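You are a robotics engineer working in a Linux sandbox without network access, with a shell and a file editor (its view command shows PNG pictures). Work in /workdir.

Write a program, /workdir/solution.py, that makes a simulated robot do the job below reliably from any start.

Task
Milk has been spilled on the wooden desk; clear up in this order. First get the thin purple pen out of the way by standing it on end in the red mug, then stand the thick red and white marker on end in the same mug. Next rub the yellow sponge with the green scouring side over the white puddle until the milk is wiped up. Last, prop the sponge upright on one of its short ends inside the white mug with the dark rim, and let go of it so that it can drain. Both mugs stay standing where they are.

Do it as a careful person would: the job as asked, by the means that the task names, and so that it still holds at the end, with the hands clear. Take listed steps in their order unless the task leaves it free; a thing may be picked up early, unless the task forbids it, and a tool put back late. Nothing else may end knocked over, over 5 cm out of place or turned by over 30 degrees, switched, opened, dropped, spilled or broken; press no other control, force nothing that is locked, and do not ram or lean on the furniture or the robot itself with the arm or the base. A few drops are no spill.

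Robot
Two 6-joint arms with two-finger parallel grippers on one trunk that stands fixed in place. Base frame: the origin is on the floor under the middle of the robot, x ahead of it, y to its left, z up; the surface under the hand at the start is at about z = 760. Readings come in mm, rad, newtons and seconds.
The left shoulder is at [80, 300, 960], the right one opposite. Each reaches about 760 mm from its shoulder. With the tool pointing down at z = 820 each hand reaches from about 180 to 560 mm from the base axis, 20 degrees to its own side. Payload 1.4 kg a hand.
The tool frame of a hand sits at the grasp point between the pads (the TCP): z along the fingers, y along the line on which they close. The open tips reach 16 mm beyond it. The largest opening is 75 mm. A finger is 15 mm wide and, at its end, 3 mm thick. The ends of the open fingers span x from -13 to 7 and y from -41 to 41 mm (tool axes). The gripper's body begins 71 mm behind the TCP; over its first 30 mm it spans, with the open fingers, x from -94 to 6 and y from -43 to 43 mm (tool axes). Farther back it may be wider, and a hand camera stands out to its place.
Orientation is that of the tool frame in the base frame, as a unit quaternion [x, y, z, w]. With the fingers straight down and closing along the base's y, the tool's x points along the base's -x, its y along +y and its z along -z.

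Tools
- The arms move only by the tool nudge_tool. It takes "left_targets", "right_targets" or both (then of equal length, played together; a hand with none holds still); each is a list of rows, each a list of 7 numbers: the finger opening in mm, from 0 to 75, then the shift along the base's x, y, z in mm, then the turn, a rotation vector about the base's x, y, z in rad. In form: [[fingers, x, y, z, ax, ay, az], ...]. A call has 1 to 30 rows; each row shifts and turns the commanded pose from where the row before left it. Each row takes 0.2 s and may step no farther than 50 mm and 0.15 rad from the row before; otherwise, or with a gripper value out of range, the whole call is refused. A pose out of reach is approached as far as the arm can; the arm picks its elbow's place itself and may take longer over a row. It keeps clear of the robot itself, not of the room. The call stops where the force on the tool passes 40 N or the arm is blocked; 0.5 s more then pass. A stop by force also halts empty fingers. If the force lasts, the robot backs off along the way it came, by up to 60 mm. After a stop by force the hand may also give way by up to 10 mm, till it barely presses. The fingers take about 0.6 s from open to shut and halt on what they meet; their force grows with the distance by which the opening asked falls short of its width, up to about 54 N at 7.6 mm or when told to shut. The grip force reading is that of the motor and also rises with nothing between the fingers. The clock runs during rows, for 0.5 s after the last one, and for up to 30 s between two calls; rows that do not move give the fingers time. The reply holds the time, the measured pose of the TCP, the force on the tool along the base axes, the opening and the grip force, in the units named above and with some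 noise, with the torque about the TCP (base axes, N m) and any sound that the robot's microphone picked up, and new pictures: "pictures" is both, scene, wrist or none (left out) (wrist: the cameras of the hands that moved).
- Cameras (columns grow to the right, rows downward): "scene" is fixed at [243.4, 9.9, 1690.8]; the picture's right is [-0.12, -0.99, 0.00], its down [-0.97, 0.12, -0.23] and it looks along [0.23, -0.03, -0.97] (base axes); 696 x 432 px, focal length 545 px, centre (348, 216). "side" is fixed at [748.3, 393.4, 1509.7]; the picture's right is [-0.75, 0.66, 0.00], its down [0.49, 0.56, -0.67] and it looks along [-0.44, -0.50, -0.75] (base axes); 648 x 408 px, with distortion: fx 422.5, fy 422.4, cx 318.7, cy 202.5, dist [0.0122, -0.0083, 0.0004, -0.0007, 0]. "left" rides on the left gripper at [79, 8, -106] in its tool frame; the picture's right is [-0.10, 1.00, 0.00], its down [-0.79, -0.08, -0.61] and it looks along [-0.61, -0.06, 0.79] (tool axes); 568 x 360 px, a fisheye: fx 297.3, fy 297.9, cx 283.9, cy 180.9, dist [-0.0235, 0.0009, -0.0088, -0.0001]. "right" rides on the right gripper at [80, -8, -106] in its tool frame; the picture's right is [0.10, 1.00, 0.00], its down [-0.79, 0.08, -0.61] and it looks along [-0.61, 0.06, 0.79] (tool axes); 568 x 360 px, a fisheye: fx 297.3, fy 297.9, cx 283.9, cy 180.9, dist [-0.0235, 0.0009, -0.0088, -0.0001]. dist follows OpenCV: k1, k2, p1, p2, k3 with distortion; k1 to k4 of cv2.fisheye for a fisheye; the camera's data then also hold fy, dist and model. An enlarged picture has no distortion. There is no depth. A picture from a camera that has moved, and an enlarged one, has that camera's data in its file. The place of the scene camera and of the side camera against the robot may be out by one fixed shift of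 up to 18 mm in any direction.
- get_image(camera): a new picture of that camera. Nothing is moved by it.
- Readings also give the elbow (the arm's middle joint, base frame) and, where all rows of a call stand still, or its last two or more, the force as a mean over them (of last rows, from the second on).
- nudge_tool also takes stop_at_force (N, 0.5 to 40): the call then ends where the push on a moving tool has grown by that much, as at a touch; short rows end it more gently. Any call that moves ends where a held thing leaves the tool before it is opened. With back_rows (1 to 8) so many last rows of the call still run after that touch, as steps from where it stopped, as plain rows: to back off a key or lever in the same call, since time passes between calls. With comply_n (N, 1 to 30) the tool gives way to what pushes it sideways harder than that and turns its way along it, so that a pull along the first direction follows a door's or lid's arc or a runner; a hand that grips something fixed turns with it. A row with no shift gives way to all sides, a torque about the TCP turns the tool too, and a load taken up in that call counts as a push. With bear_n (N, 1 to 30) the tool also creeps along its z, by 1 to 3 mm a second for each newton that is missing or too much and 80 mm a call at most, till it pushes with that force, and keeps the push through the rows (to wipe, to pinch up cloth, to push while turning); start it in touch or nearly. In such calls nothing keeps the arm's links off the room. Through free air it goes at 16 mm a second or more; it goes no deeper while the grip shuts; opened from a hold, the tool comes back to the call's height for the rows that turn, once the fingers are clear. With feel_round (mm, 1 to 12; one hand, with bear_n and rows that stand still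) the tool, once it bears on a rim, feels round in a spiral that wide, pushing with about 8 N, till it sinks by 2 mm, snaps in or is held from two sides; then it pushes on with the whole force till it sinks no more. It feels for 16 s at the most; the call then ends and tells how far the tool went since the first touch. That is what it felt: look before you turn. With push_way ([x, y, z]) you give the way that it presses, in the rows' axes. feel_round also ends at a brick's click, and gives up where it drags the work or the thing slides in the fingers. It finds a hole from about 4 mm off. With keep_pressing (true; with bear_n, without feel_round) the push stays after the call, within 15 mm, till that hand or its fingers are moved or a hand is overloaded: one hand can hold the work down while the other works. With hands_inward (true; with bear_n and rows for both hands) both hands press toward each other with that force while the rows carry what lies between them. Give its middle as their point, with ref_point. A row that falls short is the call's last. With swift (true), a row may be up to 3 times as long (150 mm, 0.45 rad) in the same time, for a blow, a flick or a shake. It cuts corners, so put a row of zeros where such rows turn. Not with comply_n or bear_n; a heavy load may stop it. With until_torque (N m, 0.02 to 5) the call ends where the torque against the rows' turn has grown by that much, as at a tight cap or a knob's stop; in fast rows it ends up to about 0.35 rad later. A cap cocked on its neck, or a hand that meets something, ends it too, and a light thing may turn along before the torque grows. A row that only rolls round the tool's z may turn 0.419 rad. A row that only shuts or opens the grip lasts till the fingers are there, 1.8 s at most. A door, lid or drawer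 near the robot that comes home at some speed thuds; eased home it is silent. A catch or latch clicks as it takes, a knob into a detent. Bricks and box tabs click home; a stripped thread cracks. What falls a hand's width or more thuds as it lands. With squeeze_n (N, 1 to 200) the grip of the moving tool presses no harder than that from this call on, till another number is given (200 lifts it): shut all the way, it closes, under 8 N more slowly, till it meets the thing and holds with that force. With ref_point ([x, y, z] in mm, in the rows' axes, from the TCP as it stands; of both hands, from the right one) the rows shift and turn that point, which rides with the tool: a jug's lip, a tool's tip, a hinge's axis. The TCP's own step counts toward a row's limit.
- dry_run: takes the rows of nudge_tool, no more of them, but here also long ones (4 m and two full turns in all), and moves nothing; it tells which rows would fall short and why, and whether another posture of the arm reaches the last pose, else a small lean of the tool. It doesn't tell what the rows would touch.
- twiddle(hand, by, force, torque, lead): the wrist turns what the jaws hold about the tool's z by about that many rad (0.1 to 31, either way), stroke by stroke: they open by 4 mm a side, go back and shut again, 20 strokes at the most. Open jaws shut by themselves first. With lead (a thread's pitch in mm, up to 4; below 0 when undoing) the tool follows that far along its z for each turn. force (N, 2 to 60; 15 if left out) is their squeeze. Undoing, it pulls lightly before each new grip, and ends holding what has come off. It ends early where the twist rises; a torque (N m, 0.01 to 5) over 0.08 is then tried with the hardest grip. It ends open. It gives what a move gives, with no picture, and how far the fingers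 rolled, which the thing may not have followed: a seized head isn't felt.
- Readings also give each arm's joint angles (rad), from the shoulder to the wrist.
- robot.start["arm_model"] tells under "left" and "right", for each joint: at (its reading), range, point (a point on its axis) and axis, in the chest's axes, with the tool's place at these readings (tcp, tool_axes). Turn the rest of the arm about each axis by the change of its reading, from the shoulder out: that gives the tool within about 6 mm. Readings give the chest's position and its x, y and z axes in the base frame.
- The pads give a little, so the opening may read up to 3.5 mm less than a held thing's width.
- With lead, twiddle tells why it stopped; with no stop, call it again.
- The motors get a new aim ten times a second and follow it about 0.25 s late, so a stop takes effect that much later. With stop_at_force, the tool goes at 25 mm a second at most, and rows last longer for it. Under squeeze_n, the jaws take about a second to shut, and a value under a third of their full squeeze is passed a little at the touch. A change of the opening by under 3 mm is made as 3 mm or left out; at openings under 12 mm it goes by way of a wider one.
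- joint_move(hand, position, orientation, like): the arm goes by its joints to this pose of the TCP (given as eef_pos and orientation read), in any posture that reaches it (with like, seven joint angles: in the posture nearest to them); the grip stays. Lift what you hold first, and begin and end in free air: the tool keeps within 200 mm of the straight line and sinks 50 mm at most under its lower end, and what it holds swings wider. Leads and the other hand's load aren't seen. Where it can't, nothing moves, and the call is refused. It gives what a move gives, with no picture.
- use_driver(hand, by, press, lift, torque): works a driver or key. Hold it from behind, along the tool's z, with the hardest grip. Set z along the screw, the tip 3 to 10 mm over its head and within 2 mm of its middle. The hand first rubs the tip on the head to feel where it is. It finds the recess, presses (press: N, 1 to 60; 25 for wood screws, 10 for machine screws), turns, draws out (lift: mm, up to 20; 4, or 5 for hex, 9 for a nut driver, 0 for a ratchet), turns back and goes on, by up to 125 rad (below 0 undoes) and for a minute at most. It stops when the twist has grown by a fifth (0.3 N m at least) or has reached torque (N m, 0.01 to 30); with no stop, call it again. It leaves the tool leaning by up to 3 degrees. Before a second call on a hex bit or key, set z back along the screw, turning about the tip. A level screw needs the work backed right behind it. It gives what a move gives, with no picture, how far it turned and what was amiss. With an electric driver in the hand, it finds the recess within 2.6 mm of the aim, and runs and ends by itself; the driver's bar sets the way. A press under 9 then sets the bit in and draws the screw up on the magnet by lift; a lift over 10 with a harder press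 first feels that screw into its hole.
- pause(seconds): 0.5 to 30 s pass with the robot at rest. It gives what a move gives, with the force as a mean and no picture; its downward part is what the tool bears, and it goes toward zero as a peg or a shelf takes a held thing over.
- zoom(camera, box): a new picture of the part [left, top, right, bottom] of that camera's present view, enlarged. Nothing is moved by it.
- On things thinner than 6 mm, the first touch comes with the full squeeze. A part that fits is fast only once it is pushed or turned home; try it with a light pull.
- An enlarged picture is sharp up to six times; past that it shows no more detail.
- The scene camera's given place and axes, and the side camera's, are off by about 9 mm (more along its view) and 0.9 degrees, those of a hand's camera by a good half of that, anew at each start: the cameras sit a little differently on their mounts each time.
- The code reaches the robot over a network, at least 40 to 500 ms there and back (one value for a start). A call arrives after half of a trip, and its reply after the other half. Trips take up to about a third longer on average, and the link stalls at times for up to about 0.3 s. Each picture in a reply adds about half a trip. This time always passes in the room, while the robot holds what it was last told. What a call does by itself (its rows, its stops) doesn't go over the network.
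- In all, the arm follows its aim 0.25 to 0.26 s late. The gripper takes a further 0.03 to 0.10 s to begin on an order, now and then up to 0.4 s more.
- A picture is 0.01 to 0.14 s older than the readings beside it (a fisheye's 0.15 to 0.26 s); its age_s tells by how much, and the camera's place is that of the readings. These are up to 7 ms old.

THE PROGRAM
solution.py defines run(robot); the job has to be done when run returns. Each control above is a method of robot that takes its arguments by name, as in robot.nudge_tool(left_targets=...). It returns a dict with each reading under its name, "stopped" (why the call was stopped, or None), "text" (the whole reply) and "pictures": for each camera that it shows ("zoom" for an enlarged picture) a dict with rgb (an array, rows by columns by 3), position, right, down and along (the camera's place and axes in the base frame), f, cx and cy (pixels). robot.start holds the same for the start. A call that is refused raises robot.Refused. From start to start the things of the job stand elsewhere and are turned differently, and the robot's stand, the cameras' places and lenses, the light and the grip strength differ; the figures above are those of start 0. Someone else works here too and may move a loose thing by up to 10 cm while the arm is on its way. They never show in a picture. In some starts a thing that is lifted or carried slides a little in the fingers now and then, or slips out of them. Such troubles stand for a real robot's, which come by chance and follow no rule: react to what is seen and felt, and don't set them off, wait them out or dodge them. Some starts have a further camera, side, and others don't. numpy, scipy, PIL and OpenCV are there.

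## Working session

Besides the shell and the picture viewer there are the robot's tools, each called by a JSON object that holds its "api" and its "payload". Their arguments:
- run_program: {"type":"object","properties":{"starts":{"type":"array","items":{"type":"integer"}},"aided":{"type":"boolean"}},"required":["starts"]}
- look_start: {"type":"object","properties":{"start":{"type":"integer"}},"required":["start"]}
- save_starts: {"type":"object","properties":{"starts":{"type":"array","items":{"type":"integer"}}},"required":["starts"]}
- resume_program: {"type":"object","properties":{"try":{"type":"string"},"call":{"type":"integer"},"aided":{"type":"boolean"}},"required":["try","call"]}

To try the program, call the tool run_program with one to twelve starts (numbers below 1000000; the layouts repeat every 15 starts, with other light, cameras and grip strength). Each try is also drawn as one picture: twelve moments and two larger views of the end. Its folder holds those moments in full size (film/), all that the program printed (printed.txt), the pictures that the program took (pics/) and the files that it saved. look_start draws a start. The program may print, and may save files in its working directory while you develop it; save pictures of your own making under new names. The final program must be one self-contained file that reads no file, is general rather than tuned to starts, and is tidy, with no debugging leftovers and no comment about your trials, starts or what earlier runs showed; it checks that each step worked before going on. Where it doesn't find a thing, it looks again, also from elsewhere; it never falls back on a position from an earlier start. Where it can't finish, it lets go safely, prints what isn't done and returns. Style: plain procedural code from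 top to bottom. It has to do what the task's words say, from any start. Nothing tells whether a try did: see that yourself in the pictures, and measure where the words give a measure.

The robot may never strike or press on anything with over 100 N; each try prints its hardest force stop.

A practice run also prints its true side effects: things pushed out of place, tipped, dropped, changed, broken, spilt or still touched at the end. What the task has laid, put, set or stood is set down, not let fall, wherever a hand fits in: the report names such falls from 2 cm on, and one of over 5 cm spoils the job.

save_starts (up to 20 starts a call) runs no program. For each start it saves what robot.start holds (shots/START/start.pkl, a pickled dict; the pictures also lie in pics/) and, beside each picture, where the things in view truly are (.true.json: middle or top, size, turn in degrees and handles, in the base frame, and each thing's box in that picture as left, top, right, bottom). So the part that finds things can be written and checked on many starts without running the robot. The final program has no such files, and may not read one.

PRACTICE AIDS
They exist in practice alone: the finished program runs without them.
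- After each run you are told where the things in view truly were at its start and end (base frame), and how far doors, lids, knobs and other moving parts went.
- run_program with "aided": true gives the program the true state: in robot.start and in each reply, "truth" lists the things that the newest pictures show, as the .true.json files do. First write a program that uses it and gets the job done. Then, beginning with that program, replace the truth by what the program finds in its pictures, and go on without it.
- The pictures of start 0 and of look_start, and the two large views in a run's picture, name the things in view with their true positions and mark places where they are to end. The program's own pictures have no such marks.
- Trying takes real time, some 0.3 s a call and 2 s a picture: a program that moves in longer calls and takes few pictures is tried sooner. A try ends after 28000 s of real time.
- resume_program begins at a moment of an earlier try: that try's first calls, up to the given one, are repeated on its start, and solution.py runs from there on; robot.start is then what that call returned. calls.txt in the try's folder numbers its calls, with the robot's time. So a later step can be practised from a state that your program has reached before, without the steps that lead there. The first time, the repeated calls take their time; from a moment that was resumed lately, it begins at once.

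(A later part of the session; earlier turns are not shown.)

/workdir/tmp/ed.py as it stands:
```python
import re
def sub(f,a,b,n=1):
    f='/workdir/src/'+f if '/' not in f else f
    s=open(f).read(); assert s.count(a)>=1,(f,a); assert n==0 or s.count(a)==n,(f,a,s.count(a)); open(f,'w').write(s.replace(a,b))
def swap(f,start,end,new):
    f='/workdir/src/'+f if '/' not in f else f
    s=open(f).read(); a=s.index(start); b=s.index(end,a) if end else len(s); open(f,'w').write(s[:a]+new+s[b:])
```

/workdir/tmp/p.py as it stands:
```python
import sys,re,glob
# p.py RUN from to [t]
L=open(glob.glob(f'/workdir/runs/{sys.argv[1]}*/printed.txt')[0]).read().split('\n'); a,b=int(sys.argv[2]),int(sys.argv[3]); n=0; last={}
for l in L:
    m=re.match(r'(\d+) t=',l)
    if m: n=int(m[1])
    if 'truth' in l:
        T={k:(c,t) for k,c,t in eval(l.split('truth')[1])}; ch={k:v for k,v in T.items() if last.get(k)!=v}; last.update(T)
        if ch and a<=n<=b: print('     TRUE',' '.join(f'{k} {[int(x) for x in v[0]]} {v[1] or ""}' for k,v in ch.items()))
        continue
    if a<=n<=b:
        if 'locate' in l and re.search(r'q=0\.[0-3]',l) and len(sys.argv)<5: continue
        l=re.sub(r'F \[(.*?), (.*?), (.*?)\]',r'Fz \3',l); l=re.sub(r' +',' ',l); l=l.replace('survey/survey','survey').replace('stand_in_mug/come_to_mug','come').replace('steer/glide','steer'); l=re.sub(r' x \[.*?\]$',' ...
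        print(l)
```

{"api": "run_program", "payload": {"starts": [2,3,4,9], "aided": true}}

```text
start 2: the program ran to its end; ended at 307 s after 203 calls; force stops 0; side effects: none; picture: runs/011_start2/film.png
truly, at the start (base frame, mm): pen middle [514.0, -83.0, 765.0], turned -170.0 degrees; mug middle [542.0, -1.0, 807.0], turned 172.0 degrees; marker pen middle [442.0, 145.0, 769.0], turned 4.0 degrees; sponge middle [554.0, -196.0, 776.0]; enamel mug middle [528.0, -323.0, 800.0], turned 14.0 degrees; step four button middle [563.0, 288.0, 800.0], slid to -0.0 (shut 0.0, open 3.0); step three button middle [563.0, 324.0, 800.0], slid to -0.0 (shut 0.0, open 3.0); step five button middle [563.0, 252.0, 800.0], slid to -0.0 (shut 0.0, open 3.0); step two button middle [563.0, 360.0, 800.0], slid to -0.0 (shut 0.0, open 3.0); step six button middle [563.0, 216.0, 800.0], slid to -0.0 (shut 0.0, open 3.0); step one button middle [563.0, 396.0, 800.0], slid to -0.0 (shut 0.0, open 3.0); step seven button middle [563.0, 180.0, 800.0], slid to -0.0 (shut 0.0, open 3.0); pattern clear button middle [619.0, 320.0, 808.0], slid to -0.0 (shut 0.0, open 3.0); tap tempo button middle [619.0, 270.0, 808.0], slid to -0.0 (shut 0.0, open 3.0); step eight button middle [563.0, 144.0, 800.0], slid to -0.0 (shut 0.0, open 3.0); dust cloth middle [487.0, -496.0, 761.0], its own corners [[383.0, -596.0, 761.0], [581.0, -600.0, 762.0], [585.0, -402.0, 762.0], [391.0, -397.0, 762.0]], 100% lying open
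truly, at the end (base frame, mm): pen middle [543.0, 10.0, 829.0], turned 158.0 degrees; mug middle [542.0, -1.0, 807.0], turned 172.0 degrees; marker pen middle [553.0, -14.0, 829.0], turned 23.0 degrees; sponge middle [511.0, -328.0, 811.0]; enamel mug middle [524.0, -322.0, 800.0], turned 17.0 degrees; dust cloth middle [487.0, -496.0, 761.0], its own corners [[383.0, -596.0, 761.0], [581.0, -600.0, 762.0], [585.0, -402.0, 762.0], [391.0, -397.0, 762.0]], 100% lying open; step two button middle [563.0, 360.0, 800.0], slid to -0.0 (shut 0.0, open 3.0); step three button middle [563.0, 324.0, 800.0], slid to -0.0 (shut 0.0, open 3.0); step one button middle [563.0, 396.0, 800.0], slid to -0.0 (shut 0.0, open 3.0); step four button middle [563.0, 288.0, 800.0], slid to -0.0 (shut 0.0, open 3.0); step five button middle [563.0, 252.0, 800.0], slid to -0.0 (shut 0.0, open 3.0); step six button middle [563.0, 216.0, 800.0], slid to -0.0 (shut 0.0, open 3.0); step seven button middle [563.0, 180.0, 800.0], slid to -0.0 (shut 0.0, open 3.0); pattern clear button middle [619.0, 320.0, 808.0], slid to -0.0 (shut 0.0, open 3.0); drum machine start button middle [619.0, 385.0, 808.0], slid to -0.0 (shut 0.0, open 3.0); tap tempo button middle [619.0, 270.0, 808.0], slid to -0.0 (shut 0.0, open 3.0)
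truly, parts that move: step four button slides from 0 (shut) to 3 (open) mm: -0 at the start, -0 to -0 on the way, -0 at the end; step three button slides from 0 (shut) to 3 (open) mm: -0 at the start, -0 to -0 on the way, -0 at the end; step five button slides from 0 (shut) to 3 (open) mm: -0 at the start, -0 to -0 on the way, -0 at the end; step two button slides from 0 (shut) to 3 (open) mm: -0 at the start, -0 to -0 on the way, -0 at the end; step six button slides from 0 (shut) to 3 (open) mm: -0 at the start, -0 to -0 on the way, -0 at the end; step one button slides from 0 (shut) to 3 (open) mm: -0 at the start, -0 to -0 on the way, -0 at the end; step seven button slides from 0 (shut) to 3 (open) mm: -0 at the start, -0 to -0 on the way, -0 at the end; pattern clear button slides from 0 (shut) to 3 (open) mm: -0 at the start, -0 to -0 on the way, -0 at the end
.0], None), ('enamel mug', [524.0, -322.0, 800.0], 0)]
         truth [('pen', [543.0, 10.0, 829.0], 105), ('mug', [542.0, -1.0, 807.0], 0), ('marker pen', [553.0, -14.0, 829.0], 117), ('sponge', [511.0, -328.0, 811.0], None), ('enamel mug', [524.0, -322.0, 800.0], 0)]
      hangs False
      [88] locate white mug q=0.88 [ 509.9 -320.8  848.6] x [0.98, 0.18, -0.0]
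      track there [ 509.9 -320.8  848.6] level [-1.2  1.3]
      [88] standing sponge q=0.93 [ 512.8 -324.6  815. ] x [0.03, -0.01, -1.0]
200 t=302.9 r survey/survey/park/travel n=17 [ 292.  -351.4  957.8] lag [ 2.  -1.4 -2.2] [-0.2  0.2  0.1] F [2.3, 0.4, 0.9] o 74.8 0.0  
         truth [('pen', [543.0, 10.0, 829.0], 105), ('mug', [542.0, -1.0, 807.0], 0), ('marker pen', [553.0, -14.0, 829.0], 117), ('sponge', [511.0, -328.0, 811.0], None), ('enamel mug', [524.0, -322.0, 800.0], 0)]
         truth [('pen', [543.0, 10.0, 829.0], 105), ('mug', [542.0, -1.0, 807.0], 0), ('marker pen', [553.0, -14.0, 829.0], 117), ('sponge', [511.0, -328.0, 811.0], None), ('enamel mug', [524.0, -322.0, 800.0], 0)]
      [89] locate pen q=0.27 [586.   12.1 764.4] x [-0.97, -0.25, 0.0]
      [89] locate marker q=0.36 [550.5 -24.8 769. ] x [0.48, 0.88, 0.0]
      [89] locate sponge q=0.47 [ 539.3 -453.1  775.5] x [-1.0, 0.08, -0.0]
      [89] locate red mug q=0.63 [565.9   2.5 855.2] x [1.0, -0.06, -0.0]
      [89] locate white mug q=0.71 [ 511.2 -322.1  840.1] x [1.0, 0.0, -0.0]
         truth [('pen', [543.0, 10.0, 829.0], 105), ('mug', [542.0, -1.0, 807.0], 0), ('marker pen', [553.0, -14.0, 829.0], 117), ('sponge', [511.0, -328.0, 811.0], None), ('enamel mug', [524.0, -322.0, 800.0], 0)]
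      [90] locate white mug q=0.62 [ 510.1 -322.   840.7] x [1.0, -0.03, -0.0]
      handle white mug 16
      [90] standing sponge q=0.93 [ 512.6 -321.5  811.7] x [0.04, -0.0, -1.0]
         truth [('pen', [543.0, 10.0, 829.0], 105), ('mug', [542.0, -1.0, 807.0], 0), ('marker pen', [553.0, -14.0, 829.0], 117), ('sponge', [511.0, -328.0, 811.0], None), ('enamel mug', [524.0, -322.0, 800.0], 0)]
      [91] locate red mug q=0.70 [565.3   2.6 856.7] x [0.99, -0.12, -0.01]
      handle red mug 168
      [91] standing pen q=1.00 [548.1  18.  830.6] x [0.04, 0.17, 0.98]
      [91] standing marker q=1.00 [572.6  -8.8 829.1] x [-0.25, -0.29, 0.93]
SURVEY 302.9 lying ['red mug', 'white mug'] standing ['sponge', 'pen', 'marker'] puddle 4256 [ 417.1 -163.8  760. ]
END 302.9 {'left': array([-9.2,  0.9,  8.5]), 'right': array([2.1, 4.4, 1.4])}

start 3: the program ran to its end; ended at 632 s after 383 calls; force stops 0; side effects: none; picture: runs/011_start3/film.png
truly, at the start (base frame, mm): pen middle [476.0, 31.0, 765.0], turned 16.0 degrees; mug middle [548.0, 120.0, 807.0], turned 0.0 degrees; marker pen middle [408.0, 232.0, 769.0], turned 35.0 degrees; sponge middle [540.0, -60.0, 776.0]; enamel mug middle [498.0, -202.0, 800.0], turned 120.0 degrees; dust cloth middle [487.0, -396.0, 761.0], its own corners [[383.0, -496.0, 761.0], [581.0, -500.0, 762.0], [585.0, -302.0, 762.0], [391.0, -297.0, 762.0]], 100% lying open; step six button middle [563.0, 316.0, 800.0], slid to -0.0 (shut 0.0, open 3.0); step seven button middle [563.0, 280.0, 800.0], slid to -0.0 (shut 0.0, open 3.0); step five button middle [563.0, 352.0, 800.0], slid to -0.0 (shut 0.0, open 3.0); step eight button middle [563.0, 244.0, 800.0], slid to -0.0 (shut 0.0, open 3.0); step four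 button middle [563.0, 388.0, 800.0], slid to -0.0 (shut 0.0, open 3.0); step three button middle [563.0, 424.0, 800.0], slid to -0.0 (shut 0.0, open 3.0); tap tempo button middle [619.0, 370.0, 808.0], slid to -0.0 (shut 0.0, open 3.0); step two button middle [563.0, 460.0, 800.0], slid to -0.0 (shut 0.0, open 3.0); pattern clear button middle [619.0, 420.0, 808.0], slid to -0.0 (shut 0.0, open 3.0); drum machine middle [625.0, 370.0, 790.0], turned -90.0 degrees
truly, at the end (base frame, mm): pen middle [517.0, 136.0, 829.0], turned -54.0 degrees; mug middle [548.0, 120.0, 807.0], turned 0.0 degrees; marker pen middle [515.0, 118.0, 830.0], turned -12.0 degrees; sponge middle [507.0, -213.0, 811.0]; enamel mug middle [498.0, -201.0, 800.0], turned 120.0 degrees; dust cloth middle [487.0, -396.0, 761.0], its own corners [[383.0, -496.0, 761.0], [581.0, -500.0, 762.0], [585.0, -302.0, 762.0], [391.0, -297.0, 762.0]], 100% lying open; step five button middle [563.0, 352.0, 800.0], slid to -0.0 (shut 0.0, open 3.0); step six button middle [563.0, 316.0, 800.0], slid to -0.0 (shut 0.0, open 3.0); step four button middle [563.0, 388.0, 800.0], slid to -0.0 (shut 0.0, open 3.0); step seven button middle [563.0, 280.0, 800.0], slid to -0.0 (shut 0.0, open 3.0); step three button middle [563.0, 424.0, 800.0], slid to -0.0 (shut 0.0, open 3.0); step eight button middle [563.0, 244.0, 800.0], slid to -0.0 (shut 0.0, open 3.0); step two button middle [563.0, 460.0, 800.0], slid to -0.0 (shut 0.0, open 3.0); step one button middle [563.0, 496.0, 800.0], slid to -0.0 (shut 0.0, open 3.0); tap tempo button middle [619.0, 370.0, 808.0], slid to -0.0 (shut 0.0, open 3.0); pattern clear button middle [619.0, 420.0, 808.0], slid to -0.0 (shut 0.0, open 3.0)
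truly, parts that move: step six button slides from 0 (shut) to 3 (open) mm: -0 at the start, -0 to -0 on the way, -0 at the end; step seven button slides from 0 (shut) to 3 (open) mm: -0 at the start, -0 to -0 on the way, -0 at the end; step five button slides from 0 (shut) to 3 (open) mm: -0 at the start, -0 to -0 on the way, -0 at the end; step eight button slides from 0 (shut) to 3 (open) mm: -0 at the start, -0 to -0 on the way, -0 at the end; step four button slides from 0 (shut) to 3 (open) mm: -0 at the start, -0 to -0 on the way, -0 at the end; step three button slides from 0 (shut) to 3 (open) mm: -0 at the start, -0 to -0 on the way, -0 at the end; tap tempo button slides from 0 (shut) to 3 (open) mm: -0 at the start, -0 to -0 on the way, -0 at the end; step two button slides from 0 (shut) to 3 (open) mm: -0 at the start, -0 to -0 on the way, -0 at the end
enamel mug', [498.0, -201.0, 800.0], 0)]
         truth [('pen', [517.0, 136.0, 829.0], 78), ('mug', [548.0, 120.0, 807.0], 0), ('marker pen', [515.0, 118.0, 830.0], 103), ('sponge', [507.0, -213.0, 811.0], None), ('enamel mug', [498.0, -201.0, 800.0], 0)]
      hangs False
      [160] locate white mug q=0.82 [ 507.2 -212.7  847.2] x [-0.58, 0.82, -0.0]
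      track there [ 507.2 -212.7  847.2] level [0.7 1.7]
      [160] standing sponge q=0.92 [ 511.2 -212.4  814.2] x [0.05, 0.03, -1.0]
380 t=627.0 r survey/survey/park/travel n=18 [ 294.1 -349.6  959.1] lag [ 4.1  0.4 -0.9] [-0.8  0.   0.3] F [2.3, 0.2, 1.6] o 74.7 0.0  
         truth [('pen', [517.0, 136.0, 829.0], 78), ('mug', [548.0, 120.0, 807.0], 0), ('marker pen', [515.0, 118.0, 830.0], 103), ('sponge', [507.0, -213.0, 811.0], None), ('enamel mug', [498.0, -201.0, 800.0], 0)]
         truth [('pen', [517.0, 136.0, 829.0], 78), ('mug', [548.0, 120.0, 807.0], 0), ('marker pen', [515.0, 118.0, 830.0], 103), ('sponge', [507.0, -213.0, 811.0], None), ('enamel mug', [498.0, -201.0, 800.0], 0)]
      [161] locate pen q=0.30 [557.8 180.4 764.4] x [-0.57, -0.82, -0.0]
      [161] locate marker q=0.36 [590.6 114.6 769. ] x [-0.91, -0.4, 0.0]
      [161] locate sponge q=0.54 [ 535.1 -377.1  775.5] x [0.06, 1.0, -0.0]
      [161] locate red mug q=0.69 [523.9 122.  855.2] x [1.0, 0.07, -0.0]
      [161] locate white mug q=0.73 [ 500.  -218.3  840.1] x [1.0, -0.05, -0.0]
         truth [('pen', [517.0, 136.0, 829.0], 78), ('mug', [548.0, 120.0, 807.0], 0), ('marker pen', [515.0, 118.0, 830.0], 103), ('sponge', [507.0, -213.0, 811.0], None), ('enamel mug', [498.0, -201.0, 800.0], 0)]
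      [162] locate white mug q=0.59 [ 498.8 -218.1  841.2] x [0.98, 0.22, 0.0]
      handle white mug 120
      [162] standing sponge q=0.89 [ 498.9 -216.2  812.3] x [0.0, -0.03, -1.0]
         truth [('pen', [517.0, 136.0, 829.0], 78), ('mug', [548.0, 120.0, 807.0], 0), ('marker pen', [515.0, 118.0, 830.0], 103), ('sponge', [507.0, -213.0, 811.0], None), ('enamel mug', [498.0, -201.0, 800.0], 0)]
      [163] locate red mug q=0.74 [522.9 121.5 857.1] x [0.99, 0.11, -0.01]
      handle red mug 0
      [163] standing pen q=0.95 [511.6 144.3 829.1] x [0.3, -0.04, -0.95]
      [163] standing marker q=1.00 [515.3 139.9 832. ] x [-0.17, 0.21, 0.96]
SURVEY 627.0 lying ['red mug', 'white mug'] standing ['sponge', 'pen', 'marker'] puddle 4864 [408.1 -69.3 760. ]
END 627.0 {'left': array([-6. ,  6.5,  4.7]), 'right': array([-3.6, -5.3,  3.9])}

start 4: the program ran to its end; ended at 198 s after 155 calls; force stops 0; side effects: none; picture: runs/011_start4/film.png
truly, at the start (base frame, mm): pen middle [487.0, -46.0, 765.0], turned 122.0 degrees; mug middle [598.0, 20.0, 807.0], turned 0.0 degrees; marker pen middle [460.0, 179.0, 769.0], turned -29.0 degrees; sponge middle [595.0, -174.0, 776.0]; enamel mug middle [530.0, -301.0, 800.0], turned 27.0 degrees; step four button middle [613.0, 288.0, 800.0], slid to -0.0 (shut 0.0, open 3.0); step three button middle [613.0, 324.0, 800.0], slid to -0.0 (shut 0.0, open 3.0); step five button middle [613.0, 252.0, 800.0], slid to -0.0 (shut 0.0, open 3.0); step two button middle [613.0, 360.0, 800.0], slid to -0.0 (shut 0.0, open 3.0); step six button middle [613.0, 216.0, 800.0], slid to -0.0 (shut 0.0, open 3.0); step one button middle [613.0, 396.0, 800.0], slid to -0.0 (shut 0.0, open 3.0); step seven button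 middle [613.0, 180.0, 800.0], slid to -0.0 (shut 0.0, open 3.0); dust cloth middle [537.0, -496.0, 761.0], its own corners [[433.0, -596.0, 761.0], [631.0, -600.0, 762.0], [635.0, -402.0, 762.0], [441.0, -397.0, 762.0]], 100% lying open; step eight button middle [613.0, 144.0, 800.0], slid to -0.0 (shut 0.0, open 3.0); pattern clear button middle [669.0, 320.0, 808.0], slid to -0.0 (shut 0.0, open 3.0); tap tempo button middle [669.0, 270.0, 808.0], slid to -0.0 (shut 0.0, open 3.0)
truly, at the end (base frame, mm): pen middle [560.0, 22.0, 828.0], turned 176.0 degrees; mug middle [598.0, 20.0, 807.0], turned 0.0 degrees; marker pen middle [575.0, 33.0, 830.0], turned -36.0 degrees; sponge middle [516.0, -312.0, 811.0]; enamel mug middle [531.0, -302.0, 800.0], turned 27.0 degrees; dust cloth middle [537.0, -496.0, 761.0], its own corners [[433.0, -596.0, 761.0], [631.0, -600.0, 762.0], [635.0, -402.0, 762.0], [441.0, -397.0, 762.0]], 100% lying open; step two button middle [613.0, 360.0, 800.0], slid to -0.0 (shut 0.0, open 3.0); step three button middle [613.0, 324.0, 800.0], slid to -0.0 (shut 0.0, open 3.0); step one button middle [613.0, 396.0, 800.0], slid to -0.0 (shut 0.0, open 3.0); step four button middle [613.0, 288.0, 800.0], slid to -0.0 (shut 0.0, open 3.0); step five button middle [613.0, 252.0, 800.0], slid to -0.0 (shut 0.0, open 3.0); step six button middle [613.0, 216.0, 800.0], slid to -0.0 (shut 0.0, open 3.0); master fader middle [576.0, 580.0, 817.0], slid to -0.0 (shut 0.0, open 110.0); step seven button middle [613.0, 180.0, 800.0], slid to -0.0 (shut 0.0, open 3.0); pattern clear button middle [669.0, 320.0, 808.0], slid to -0.0 (shut 0.0, open 3.0); drum machine start button middle [669.0, 385.0, 808.0], slid to -0.0 (shut 0.0, open 3.0)
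truly, parts that move: step four button slides from 0 (shut) to 3 (open) mm: -0 at the start, -0 to -0 on the way, -0 at the end; step three button slides from 0 (shut) to 3 (open) mm: -0 at the start, -0 to -0 on the way, -0 at the end; step five button slides from 0 (shut) to 3 (open) mm: -0 at the start, -0 to -0 on the way, -0 at the end; step two button slides from 0 (shut) to 3 (open) mm: -0 at the start, -0 to -0 on the way, -0 at the end; step six button slides from 0 (shut) to 3 (open) mm: -0 at the start, -0 to -0 on the way, -0 at the end; step one button slides from 0 (shut) to 3 (open) mm: -0 at the start, -0 to -0 on the way, -0 at the end; step seven button slides from 0 (shut) to 3 (open) mm: -0 at the start, -0 to -0 on the way, -0 at the end; step eight button slides from 0 (shut) to 3 (open) mm: -0 at the start, -0 to -0 on the way, -0 at the end
], None), ('enamel mug', [531.0, -302.0, 800.0], 0)]
         truth [('pen', [560.0, 22.0, 828.0], 113), ('mug', [598.0, 20.0, 807.0], 0), ('marker pen', [575.0, 33.0, 830.0], 118), ('sponge', [516.0, -312.0, 811.0], None), ('enamel mug', [531.0, -302.0, 800.0], 0)]
      hangs False
      [65] locate white mug q=0.78 [ 518.8 -308.3  843.3] x [0.91, 0.42, 0.0]
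      track there [ 518.8 -308.3  843.3] level [ 0.1 -0.6]
      [65] standing sponge q=0.90 [ 517.3 -306.5  809.9] x [-0.01, 0.05, -1.0]
152 t=194.5 r survey/survey/park/travel n=24 [ 289.6 -347.9  960.6] lag [-0.4  2.1  0.6] [ 0.3 -0.6  0.2] F [0.9, -1.2, 1.3] o 75.0 0.0  
         truth [('pen', [560.0, 22.0, 828.0], 113), ('mug', [598.0, 20.0, 807.0], 0), ('marker pen', [575.0, 33.0, 830.0], 118), ('sponge', [516.0, -312.0, 811.0], None), ('enamel mug', [531.0, -302.0, 800.0], 0)]
         truth [('pen', [560.0, 22.0, 828.0], 113), ('mug', [598.0, 20.0, 807.0], 0), ('marker pen', [575.0, 33.0, 830.0], 118), ('sponge', [516.0, -312.0, 811.0], None), ('enamel mug', [531.0, -302.0, 800.0], 0)]
      [66] locate pen q=0.34 [587.9  31.4 764.4] x [-0.98, -0.22, 0.0]
      [66] locate marker q=0.38 [573.2  40.3 769. ] x [0.96, -0.28, -0.0]
      [66] locate sponge q=0.45 [ 518.3 -346.1  775.5] x [0.15, 0.99, -0.0]
      [66] locate red mug q=0.55 [593.9  34.1 855.2] x [0.99, 0.12, -0.0]
      [66] locate white mug q=0.62 [ 532.1 -299.5  840.1] x [0.98, -0.18, -0.0]
         truth [('pen', [560.0, 22.0, 828.0], 113), ('mug', [598.0, 20.0, 807.0], 0), ('marker pen', [575.0, 33.0, 830.0], 118), ('sponge', [516.0, -312.0, 811.0], None), ('enamel mug', [531.0, -302.0, 800.0], 0)]
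      [67] locate white mug q=0.58 [ 531.2 -299.7  840.5] x [0.97, -0.24, -0.0]
      handle white mug 28
      [67] standing sponge q=0.77 [ 529.1 -303.6  814.6] x [-0.05, -0.11, -0.99]
         truth [('pen', [560.0, 22.0, 828.0], 113), ('mug', [598.0, 20.0, 807.0], 0), ('marker pen', [575.0, 33.0, 830.0], 118), ('sponge', [516.0, -312.0, 811.0], None), ('enamel mug', [531.0, -302.0, 800.0], 0)]
      [68] locate red mug q=0.52 [593.7  33.4 856.1] x [1.0, -0.09, 0.0]
      handle red mug 4
      [68] standing pen q=0.95 [570.4  37.9 829.5] x [0.17, -0.13, -0.98]
      [68] standing marker q=0.82 [590.3  33.4 827.8] x [-0.41, 0.0, 0.91]
SURVEY 194.5 lying ['red mug', 'white mug'] standing ['sponge', 'pen', 'marker'] puddle 4340 [ 478.2 -158.8  760. ]
END 194.5 {'left': array([ 2.3, -2.2,  0.8]), 'right': array([-0.3,  3. , 10. ])}

start 9: the program ran to its end; ended at 368 s after 286 calls; force stops 1, the hardest at 40 N; side effects: mug was pushed out of place; picture: runs/011_start9/film.png
truly, at the start (base frame, mm): pen middle [515.0, 43.0, 765.0], turned 3.0 degrees; mug middle [548.0, 120.0, 807.0], turned 0.0 degrees; marker pen middle [438.0, 250.0, 769.0], turned 134.0 degrees; sponge middle [540.0, -60.0, 776.0]; enamel mug middle [542.0, -180.0, 800.0], turned -170.0 degrees; dust cloth middle [487.0, -396.0, 761.0], its own corners [[383.0, -496.0, 761.0], [581.0, -500.0, 762.0], [585.0, -302.0, 762.0], [391.0, -297.0, 762.0]], 100% lying open; step seven button middle [563.0, 280.0, 800.0], slid to -0.0 (shut 0.0, open 3.0); step six button middle [563.0, 316.0, 800.0], slid to -0.0 (shut 0.0, open 3.0); step eight button middle [563.0, 244.0, 800.0], slid to -0.0 (shut 0.0, open 3.0); step five button middle [563.0, 352.0, 800.0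], slid to -0.0 (shut 0.0, open 3.0); step four button middle [563.0, 388.0, 800.0], slid to -0.0 (shut 0.0, open 3.0); step three button middle [563.0, 424.0, 800.0], slid to -0.0 (shut 0.0, open 3.0); tap tempo button middle [619.0, 370.0, 808.0], slid to -0.0 (shut 0.0, open 3.0); step two button middle [563.0, 460.0, 800.0], slid to -0.0 (shut 0.0, open 3.0); pattern clear button middle [619.0, 420.0, 808.0], slid to -0.0 (shut 0.0, open 3.0); drum machine middle [625.0, 370.0, 790.0], turned -90.0 degrees
truly, at the end (base frame, mm): pen middle [443.0, 137.0, 831.0], turned -51.0 degrees; mug middle [481.0, 119.0, 807.0], turned -21.0 degrees; marker pen middle [466.0, 125.0, 834.0], turned -7.0 degrees; sponge middle [555.0, -175.0, 811.0]; enamel mug middle [542.0, -180.0, 800.0], turned -170.0 degrees; dust cloth middle [487.0, -396.0, 761.0], its own corners [[383.0, -496.0, 761.0], [581.0, -500.0, 762.0], [585.0, -302.0, 762.0], [391.0, -297.0, 762.0]], 100% lying open; step five button middle [563.0, 352.0, 800.0], slid to -0.0 (shut 0.0, open 3.0); step six button middle [563.0, 316.0, 800.0], slid to -0.0 (shut 0.0, open 3.0); step four button middle [563.0, 388.0, 800.0], slid to -0.0 (shut 0.0, open 3.0); step seven button middle [563.0, 280.0, 800.0], slid to -0.0 (shut 0.0, open 3.0); step three button middle [563.0, 424.0, 800.0], slid to -0.0 (shut 0.0, open 3.0); step eight button middle [563.0, 244.0, 800.0], slid to -0.0 (shut 0.0, open 3.0); step two button middle [563.0, 460.0, 800.0], slid to -0.0 (shut 0.0, open 3.0); step one button middle [563.0, 496.0, 800.0], slid to -0.0 (shut 0.0, open 3.0); tap tempo button middle [619.0, 370.0, 808.0], slid to -0.0 (shut 0.0, open 3.0); pattern clear button middle [619.0, 420.0, 808.0], slid to -0.0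 (shut 0.0, open 3.0)
truly, parts that move: step seven button slides from 0 (shut) to 3 (open) mm: -0 at the start, -0 to -0 on the way, -0 at the end; step six button slides from 0 (shut) to 3 (open) mm: -0 at the start, -0 to -0 on the way, -0 at the end; step eight button slides from 0 (shut) to 3 (open) mm: -0 at the start, -0 to -0 on the way, -0 at the end; step five button slides from 0 (shut) to 3 (open) mm: -0 at the start, -0 to -0 on the way, -0 at the end; step four button slides from 0 (shut) to 3 (open) mm: -0 at the start, -0 to -0 on the way, -0 at the end; step three button slides from 0 (shut) to 3 (open) mm: -0 at the start, -0 to -0 on the way, -0 at the end; tap tempo button slides from 0 (shut) to 3 (open) mm: -0 at the start, -0 to -0 on the way, -0 at the end; step two button slides from 0 (shut) to 3 (open) mm: -0 at the start, -0 to -0 on the way, -0 at the end
', [542.0, -180.0, 800.0], 0)]
         truth [('pen', [443.0, 137.0, 831.0], 93), ('mug', [481.0, 119.0, 807.0], 0), ('marker pen', [466.0, 125.0, 834.0], 90), ('sponge', [555.0, -175.0, 811.0], None), ('enamel mug', [542.0, -180.0, 800.0], 0)]
      hangs False
      [120] locate white mug q=0.74 [ 557.9 -182.7  849.5] x [-0.99, -0.14, -0.01]
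      track there [ 557.9 -182.7  849.5] level [ 2.3 -4.7]
      [120] standing sponge q=0.92 [ 566.8 -191.4  814.7] x [0.28, -0.19, -0.94]
283 t=364.7 r survey/survey/park/travel n=20 [ 292.1 -351.1  959.6] lag [ 2.1 -1.1 -0.4] [-0.3  0.1  0.4] F [3.8, 0.0, 0.6] o 74.9 0.1  
         truth [('pen', [443.0, 137.0, 831.0], 93), ('mug', [481.0, 119.0, 807.0], 0), ('marker pen', [466.0, 125.0, 834.0], 90), ('sponge', [555.0, -175.0, 811.0], None), ('enamel mug', [542.0, -180.0, 800.0], 0)]
         truth [('pen', [443.0, 137.0, 831.0], 93), ('mug', [481.0, 119.0, 807.0], 0), ('marker pen', [466.0, 125.0, 834.0], 90), ('sponge', [555.0, -175.0, 811.0], None), ('enamel mug', [542.0, -180.0, 800.0], 0)]
      [121] locate pen q=0.26 [464.4 120.  764.4] x [-0.42, -0.91, -0.0]
      [121] locate marker q=0.29 [ 642.8 -197.   769. ] x [-0.72, -0.7, 0.0]
      [121] locate sponge q=0.51 [ 445.6 -328.5  775.5] x [1.0, -0.0, 0.0]
      [121] locate red mug q=0.72 [474.7 123.9 855.1] x [1.0, 0.05, 0.0]
      [121] locate white mug q=0.76 [ 567.3 -179.   840.2] x [1.0, 0.1, -0.0]
         truth [('pen', [443.0, 137.0, 831.0], 93), ('mug', [481.0, 119.0, 807.0], 0), ('marker pen', [466.0, 125.0, 834.0], 90), ('sponge', [555.0, -175.0, 811.0], None), ('enamel mug', [542.0, -180.0, 800.0], 0)]
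      [122] locate white mug q=0.63 [ 565.  -177.7  840.8] x [0.97, 0.24, -0.01]
      handle white mug -172
      [122] standing sponge q=0.94 [ 561.7 -175.4  811.4] x [-0.0, -0.01, -1.0]
         truth [('pen', [443.0, 137.0, 831.0], 93), ('mug', [481.0, 119.0, 807.0], 0), ('marker pen', [466.0, 125.0, 834.0], 90), ('sponge', [555.0, -175.0, 811.0], None), ('enamel mug', [542.0, -180.0, 800.0], 0)]
      [123] locate red mug q=0.88 [472.9 123.7 855.7] x [1.0, 0.07, 0.02]
      handle red mug -24
      [123] standing pen q=1.00 [458.8 146.5 829. ] x [0.22, -0.04, -0.98]
      [123] standing marker q=1.00 [467.4 120.4 831. ] x [-0.22, -0.13, -0.97]
SURVEY 364.7 lying ['red mug', 'white mug'] standing ['sponge', 'pen', 'marker'] puddle 4724 [425.7 -69.4 760. ]
END 364.7 {'left': array([-5.1, -1.4,  7.1]), 'right': array([ 10.1,  -0.3, -10.5])}
```

```bash
cd /workdir; for d in runs/01[1-4]*; do echo == $d; grep -E "^(Setback|SURVEY|END|Not|PLAN|Trace)" $d/printed.txt | cut -c1-170; done
```

```text
== runs/011_start2
SURVEY 4.0 lying ['pen', 'marker', 'sponge', 'red mug', 'white mug'] standing [] puddle 4256 [ 417.1 -163.8  760. ]
PLAN pen end 0.31 left [ 9.2 34.4  0. ] (20, 0) cpu 0.2
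SURVEY 50.3 lying ['marker', 'sponge', 'red mug', 'white mug'] standing ['pen'] puddle 4256 [ 417.1 -163.8  760. ]
PLAN marker end 0.39 right [ 3.2 40.1  0. ] (20, 0) cpu 1.2
Setback: the marker has not gone into the red mug
SURVEY 131.7 lying ['marker', 'sponge', 'red mug', 'white mug'] standing ['pen'] puddle 4256 [ 417.1 -163.8  760. ]
PLAN marker end 0.34 right [13.9 40.1  0. ] (20, 0) cpu 1.3
SURVEY 182.8 lying ['sponge', 'red mug', 'white mug'] standing ['pen', 'marker'] puddle 4256 [ 417.1 -163.8  760. ]
PLAN sponge middle 0.29 right [ 68.6  14.3 -11.5] (40.0, 8) cpu 0.1
SURVEY 253.3 lying ['sponge', 'red mug', 'white mug'] standing ['pen', 'marker'] puddle 4256 [ 417.1 -163.8  760. ]
PLAN sponge end 0.2 right [102.4  40.1   0. ] (14, 4) cpu 0.2
SURVEY 302.9 lying ['red mug', 'white mug'] standing ['sponge', 'pen', 'marker'] puddle 4256 [ 417.1 -163.8  760. ]
END 302.9 {'left': array([-9.2,  0.9,  8.5]), 'right': array([2.1, 4.4, 1.4])}
== runs/011_start3
SURVEY 4.3 lying ['pen', 'marker', 'sponge', 'red mug', 'white mug'] standing [] puddle 4864 [408.1 -69.3 760. ]
PLAN pen end 0.08 left [15.7 34.4  0. ] (20, 0) cpu 0.2
SURVEY 59.1 lying ['marker', 'sponge', 'red mug', 'white mug'] standing ['pen'] puddle 4864 [408.1 -69.3 760. ]
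PLAN marker end 0.23 left [35.1 34.4  0. ] (20, 0) cpu 1.2
SURVEY 112.8 lying ['sponge', 'red mug', 'white mug'] standing ['pen', 'marker'] puddle 4864 [408.1 -69.3 760. ]
PLAN sponge middle 0.03 right [ 0.2 28.6  0. ] (43.0, 8) cpu 0.2
SURVEY 190.6 lying ['sponge', 'red mug', 'white mug'] standing ['pen', 'marker'] puddle 4864 [408.1 -69.3 760. ]
PLAN sponge middle 0.0 left [17.2 28.6  0. ] (43.0, 8) cpu 0.3
SURVEY 274.8 lying ['sponge', 'red mug', 'white mug'] standing ['pen', 'marker'] puddle 4864 [408.1 -69.3 760. ]
PLAN sponge end 0.06 right [22.1 34.4  0. ] (14, 4) cpu 0.1
Setback: the sponge can't be stood up from this grip
SURVEY 331.7 lying ['sponge', 'red mug', 'white mug'] standing ['pen', 'marker'] puddle 4864 [408.1 -69.3 760. ]
PLAN sponge end 0.05 right [28.8 34.4  0. ] (14, 4) cpu 0.1
Setback: the sponge can't be stood up from this grip
SURVEY 384.0 lying ['sponge', 'red mug', 'white mug'] standing ['pen', 'marker'] puddle 4864 [408.1 -69.3 760. ]
PLAN sponge end 0.06 right [21.8 34.4  0. ] (14, 4) cpu 0.1
Setback: the sponge can't be stood up from this grip
SURVEY 445.5 lying ['sponge', 'red mug', 'white mug'] standing ['pen', 'marker'] puddle 4864 [408.1 -69.3 760. ]
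PLAN sponge end 0.05 right [14.7 34.4  0. ] (14, 4) cpu 0.2
Setback: the sponge can't be stood up from this grip
SURVEY 504.2 lying ['sponge', 'red mug', 'white mug'] standing ['pen', 'marker'] puddle 4864 [408.1 -69.3 760. ]
PLAN sponge end 0.05 right [23.1 34.4  0. ] (14, 4) cpu 0.2
Setback: the sponge can't be stood up from this grip
SURVEY 564.1 lying ['sponge', 'red mug', 'white mug'] standing ['pen', 'marker'] puddle 4864 [408.1 -69.3 760. ]
PLAN sponge end 0.06 right [15.5 34.4  0. ] (14, 4) cpu 0.1
SURVEY 627.0 lying ['red mug', 'white mug'] standing ['sponge', 'pen', 'marker'] puddle 4864 [408.1 -69.3 760. ]
END 627.0 {'left': array([-6. ,  6.5,  4.7]), 'right': array([-3.6, -5.3,  3.9])}
== runs/011_start4
SURVEY 3.5 lying ['pen', 'marker', 'sponge', 'red mug', 'white mug'] standing [] puddle 4340 [ 478.2 -158.8  760. ]
PLAN pen end 0.26 left [302.3  40.1   0. ] (20, 0) cpu 0.1
SURVEY 45.3 lying ['marker', 'sponge', 'red mug', 'white mug'] standing ['pen'] puddle 4340 [ 478.2 -158.8  760. ]
PLAN marker end 0.54 left [331.3  34.4   0. ] (20, 0) cpu 0.5
SURVEY 85.2 lying ['sponge', 'red mug', 'white mug'] standing ['pen', 'marker'] puddle 4340 [ 478.2 -158.8  760. ]
PLAN sponge middle 0.1 right [ 4.7 28.6  0. ] (43.0, 8) cpu 0.1
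Setback: the right hand was stopped: stopped in row 10 (right hand): the held thing left the tool; the commanded pose is now the measured one
SURVEY 144.0 lying ['sponge', 'red mug', 'white mug'] standing ['pen', 'marker'] puddle 4340 [ 478.2 -158.8  760. ]
PLAN sponge end 0.07 right [-1.6 34.4  0. ] (14, 4) cpu 0.1
SURVEY 194.5 lying ['red mug', 'white mug'] standing ['sponge', 'pen', 'marker'] puddle 4340 [ 478.2 -158.8  760. ]
END 194.5 {'left': array([ 2.3, -2.2,  0.8]), 'right': array([-0.3,  3. , 10. ])}
== runs/011_start9
SURVEY 3.4 lying ['pen', 'marker', 'sponge', 'red mug', 'white mug'] standing [] puddle 4724 [425.7 -69.4 760. ]
PLAN pen end 0.3 left [ 3.3 40.1  0. ] (20, 0) cpu 0.1
SURVEY 49.4 lying ['marker', 'sponge', 'red mug', 'white mug'] standing ['pen'] puddle 4724 [425.7 -69.4 760. ]
PLAN marker end 0.21 left [-46.8  40.1   0. ] (20, 0) cpu 1.1
Setback: the marker has not gone into the red mug
SURVEY 101.8 lying ['marker', 'sponge', 'red mug', 'white mug'] standing ['pen'] puddle 4724 [425.7 -69.4 760. ]
PLAN marker end 0.3 left [-7.3 34.4  0. ] (20, 0) cpu 1.3
Setback: the marker has not gone into the red mug
SURVEY 162.6 lying ['marker', 'sponge', 'red mug', 'white mug'] standing ['pen'] puddle 4724 [425.7 -69.4 760. ]
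PLAN marker end 0.21 left [-9.7 34.4  0. ] (20, 0) cpu 1.2
Setback: the marker has not gone into the red mug
SURVEY 220.9 lying ['marker', 'sponge', 'red mug', 'white mug'] standing ['pen'] puddle 4724 [425.7 -69.4 760. ]
PLAN marker end 0.21 left [-9.7 34.4  0. ] (20, 0) cpu 1.6
SURVEY 262.6 lying ['sponge', 'red mug', 'white mug'] standing ['pen', 'marker'] puddle 4724 [425.7 -69.4 760. ]
PLAN sponge middle 0.11 right [-0.1 40.1 -5.7] (45.4, 8) cpu 0.2
Setback: the right hand was stopped: stopped in row 15 (right hand): the force on the tool passed its limit at 40 N (the readings are from after the stop); the commanded 
SURVEY 318.2 lying ['sponge', 'red mug', 'white mug'] standing ['pen', 'marker'] puddle 4724 [425.7 -69.4 760. ]
PLAN sponge end 0.36 right [32.6 40.1  0. ] (14, 4) cpu 0.3
SURVEY 364.7 lying ['red mug', 'white mug'] standing ['sponge', 'pen', 'marker'] puddle 4724 [425.7 -69.4 760. ]
END 364.7 {'left': array([-5.1, -1.4,  7.1]), 'right': array([ 10.1,  -0.3, -10.5])}
```

```bash
cd /workdir; python - <<'EOF'
import sys; sys.path.insert(0,'tmp')
from ed import *
sub('/workdir/tmp/p.py',"L=open(glob.glob(f'/workdir/runs/{sys.argv[1]}*/printed.txt')[0])","L=open((glob.glob(f'/workdir/runs/{sys.argv[1]}*/log.txt')+glob.glob(f'/workdir/runs/{sys.argv[1]}*/printed.txt'))[0])")
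sub('/workdir/tmp/p.py',"        print(l)","        if 'locate' in l and len(sys.argv)<5: q=re.search(r'\\[\\d+\\]',l)[0]+re.search(r' q=\\S+',l)[0]; continue\n        if 'track' in l: l=l.replace('track',q if len(sys.argv)<5 else '')\n        l=re.sub(r'\\] \\[[-\\d. ]*\\] Fz','] Fz',l).replace('[ ','[').replace('; the commanded pose is now the measured one','')\n        print(l[:190])")
EOF
python tmp/p.py 011_start9 38 82
```

```text
38 t=41.0 l stand_in_mug/glide n=2 [439.7 111.3 884.6] lag [0.9 -2.3 5.4] Fz 2.9 o 7.8 23.8 
     TRUE pen [459, 124, 832] 96
 [17] held pen q=0.50 [-20.1 0.7 39.4] foot [-66.7 0.5 84.7] pitch 45.8
 [17] q=0.83 there [460.9 117.7 865.9] level [-3.6 -1.1]
40 t=42.4 l stand_in_mug/let_go/set_fingers n=1 [439.4 111.4 884.3] lag [0.6 -2.2 5.1] Fz 2.3 o 31.7 0.1 
     TRUE pen [452, 126, 831] 101
41 t=44.2 l stand_in_mug/let_go/glide n=6 [437.4 115.3 951.6] lag [-1.4 1.7 -7.6] Fz -2.2 o 31.7 0.0 
     TRUE pen [444, 120, 830] 109
 [18] q=0.75 there [461.1 118.3 866.2] level [-3.6 -1.1]
 [18] standing pen q=1.00 [437.1 117.7 840.6] x [0.0, -0.13, 0.99]
43 t=49.4 l survey/park/travel n=21 [293.3 350.7 959.6] lag [3.3 0.7 -0.4] Fz 1.4 o 74.9 0.1 
 handle white mug -172
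 handle red mug -24
 [21] standing pen q=1.00 [457.3 128.3 824.4] x [-0.36, -0.24, 0.9]
SURVEY 49.4 lying ['marker', 'sponge', 'red mug', 'white mug'] standing ['pen'] puddle 4724 [425.7 -69.4 760. ]
PLAN marker end 0.21 left [-46.8 40.1 0. ] (20, 0) cpu 1.1
47 t=56.4 l pick_up/travel n=10 [412.6 287.9 888.7] lag [1.8 1.7 2.6] Fz -0.4 o 42.9 0.0 
 [23] q=0.82 there [431.7 254.7 770. ] level [-3.6 -1.1]
50 t=58.6 l pick_up/come_over/steer n=4 [395.6 292.9 834.7] lag [1.8 0.8 2.2] Fz 1.9 o 42.9 0.0 
 [24] q=0.75 there [433.1 254.8 767.4] level [-3.6 -1.1]
52 t=60.2 l pick_up/come_over/steer n=3 [396.1 293.1 799.3] lag [1.1 0.3 2.9] Fz 1.8 o 42.9 0.0 
 [25] q=0.74 there [436.7 250.7 764.6] level [-3.6 -1.1]
54 t=61.6 l pick_up/come_over/steer n=2 [397.7 290.7 792.2] lag [-1.4 1.6 1.4] Fz 1.1 o 42.9 0.0 
 [26] q=0.71 there [436.6 248.1 764.7] level [-3.6 -1.1]
56 t=63.3 l pick_up/steer n=3 [401.1 286.2 780.1] lag [-0.8 0.8 2.6] Fz 1.6 o 42.9 0.0 
57 t=64.3 l pick_up/touch_down/glide n=2 [401.4 286.4 776.7] lag [-0.5 1. 5.2] Fz 7.4 o 43.2 0.1 
58 t=65.3 l pick_up/touch_down/glide n=2 [401.3 286.3 775.7] lag [-0.6 0.9 10.2] Fz 14.5 o 43.2 0.6 
59 t=67.5 l pick_up/set_fingers n=1 [403.7 286.3 775.6] lag [1.8 0.9 10.1] Fz 10.3 o 19.2 21.2 
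     TRUE marker pen [439, 250, 769] 1
60 t=69.1 l pick_up/rise/glide n=5 [397.6 285.1 864.4] lag [-4.3 -0.3 -5.6] Fz -1.1 o 19.2 20.8 
     TRUE marker pen [432, 249, 855] 2
 [27] held marker q=0.47 [-13.2 -0.6 47.8] foot [-42.7 -1.8 108.5] pitch 25.9
SIDE marker 0.22 (84, [-0.11, 0.05, 0.99], array([12., 0., 0.]), 'release', np.float64(3.0))
62 t=74.9 l come/travel n=22 [458.7 232.2 1026.1] lag [-2.5 0.9 2.7] Fz -1.5 o 19.2 21.2 
     TRUE marker pen [469, 237, 981] 78
 [29] held marker q=0.65 [-15.8 -1.7 53.5] foot [-47.9 -1.9 112.9] pitch 28.4
 [29] q=0.73 there [458.6 127.9 853.4] level [-1.3 -0.6]
SIDE marker 0.21 (78, [-0.21, 0.09, 0.97], array([12., 0., 0.]), 'release', np.float64(3.0))
65 t=77.6 l come/steer n=6 [428. 158.6 1015. ] lag [0.5 0.9 -3.5] Fz 2.3 o 19.2 21.5 
     TRUE marker pen [441, 166, 969] 77
 [30] held marker q=0.62 [-15.6 -1.5 54.1] foot [-47.3 -1.6 113.6] pitch 28.0
 [30] q=0.68 there [461.9 121.6 856. ] level [-1.3 -0.6]
67 t=79.3 l come/steer n=3 [439. 149.2 996.9] lag [0.7 0.4 4.7] Fz 1.8 o 19.2 21.0 
     TRUE marker pen [453, 157, 951] 77
 [31] held marker q=0.59 [-9.3 -1.5 42.3] foot [-39.7 -2.4 102.6] pitch 26.7
 [31] q=0.75 there [462. 121.3 856. ] level [-1.3 -0.6]
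69 t=81.5 l stand_in_mug/glide n=6 [447.8 144.4 962.1] lag [0.5 -2.3 24.1] Fz 6.4 o 19.2 21.0 
     TRUE pen [449, 126, 834] 104 mug [485, 122, 809] 5 marker pen [464, 156, 919] 72
 [32] held marker q=0.70 [-35.2 -1.3 39.7] foot [-89. -0.9 80.5] pitch 52.8
 [32] q=0.76 there [469. 125.8 857.7] level [-1.3 -0.6]
Setback: the marker has not gone into the red mug
71 t=83.1 l recover/glide n=3 [445.7 147.6 971.8] lag [-1.6 0.9 2.3] Fz -1.1 o 19.2 21.3 
     TRUE pen [447, 135, 829] 97 mug [481, 119, 807]  marker pen [460, 161, 928] 70
72 t=88.0 l recover/lay_down/travel n=18 [368.4 29.5 868.4] lag [-0.3 0.8 2.2] Fz -0.3 o 19.2 21.3 
     TRUE marker pen [419, 29, 855] 1
 [33] held marker q=0.50 [-37.7 -1.1 42. ] foot [-92. -0.5 82.1] pitch 53.6
74 t=90.5 l recover/lay_down/steer n=5 [367. 28.8 790. ] lag [1.2 0.5 2.1] Fz 2.5 o 19.2 21.2 
     TRUE marker pen [418, 29, 776] 1
75 t=91.5 l recover/lay_down/touch_down/glide n=2 [367.1 29. 784.6] lag [1.3 0.7 2.7] Fz 2.6 o 19.2 21.0 
     TRUE marker pen [418, 29, 770] 1
76 t=92.6 l recover/lay_down/touch_down/glide n=2 [369.9 26.2 783. ] lag [4.1 -2.1 7.1] Fz 3.5 o 19.2 21.3 
     TRUE marker pen [421, 26, 769] 1
77 t=93.6 l recover/lay_down/touch_down/glide n=2 [370.2 25.9 782.3] lag [4.4 -2.4 12.4] Fz 6.1 o 19.2 21.2 
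     TRUE marker pen [422, 26, 769] 1
78 t=95.1 l recover/lay_down/let_go/set_fingers n=1 [370.9 25.3 783.2] lag [5.1 -3. 13.3] Fz -0.2 o 42.1 0.1 
     TRUE marker pen [422, 26, 769] 
79 t=96.9 l recover/lay_down/let_go/glide n=6 [364.8 31.8 843. ] lag [-1. 3.5 -6.9] Fz -2.8 o 42.1 0.2 
81 t=98.3 l recover/park/rise/glide n=3 [365.7 32. 873.2] lag [-0.1 3.7 -6.8] Fz -1.9 o 42.1 0.0 
82 t=101.8 l recover/park/travel n=14 [291.2 350. 958.5] lag [1.2 0. -1.5] Fz -0.9 o 74.9 0.0 
 handle white mug -172
 handle red mug -24
 [37] standing pen q=0.82 [458.2 135.7 825.8] x [0.29, -0.25, -0.93]
SURVEY 101.8 lying ['marker', 'sponge', 'red mug', 'white mug'] standing ['pen'] puddle 4724 [425.7 -69.4 760. ]
PLAN marker end 0.3 left [-7.3 34.4 0. ] (20, 0) cpu 1.3
```

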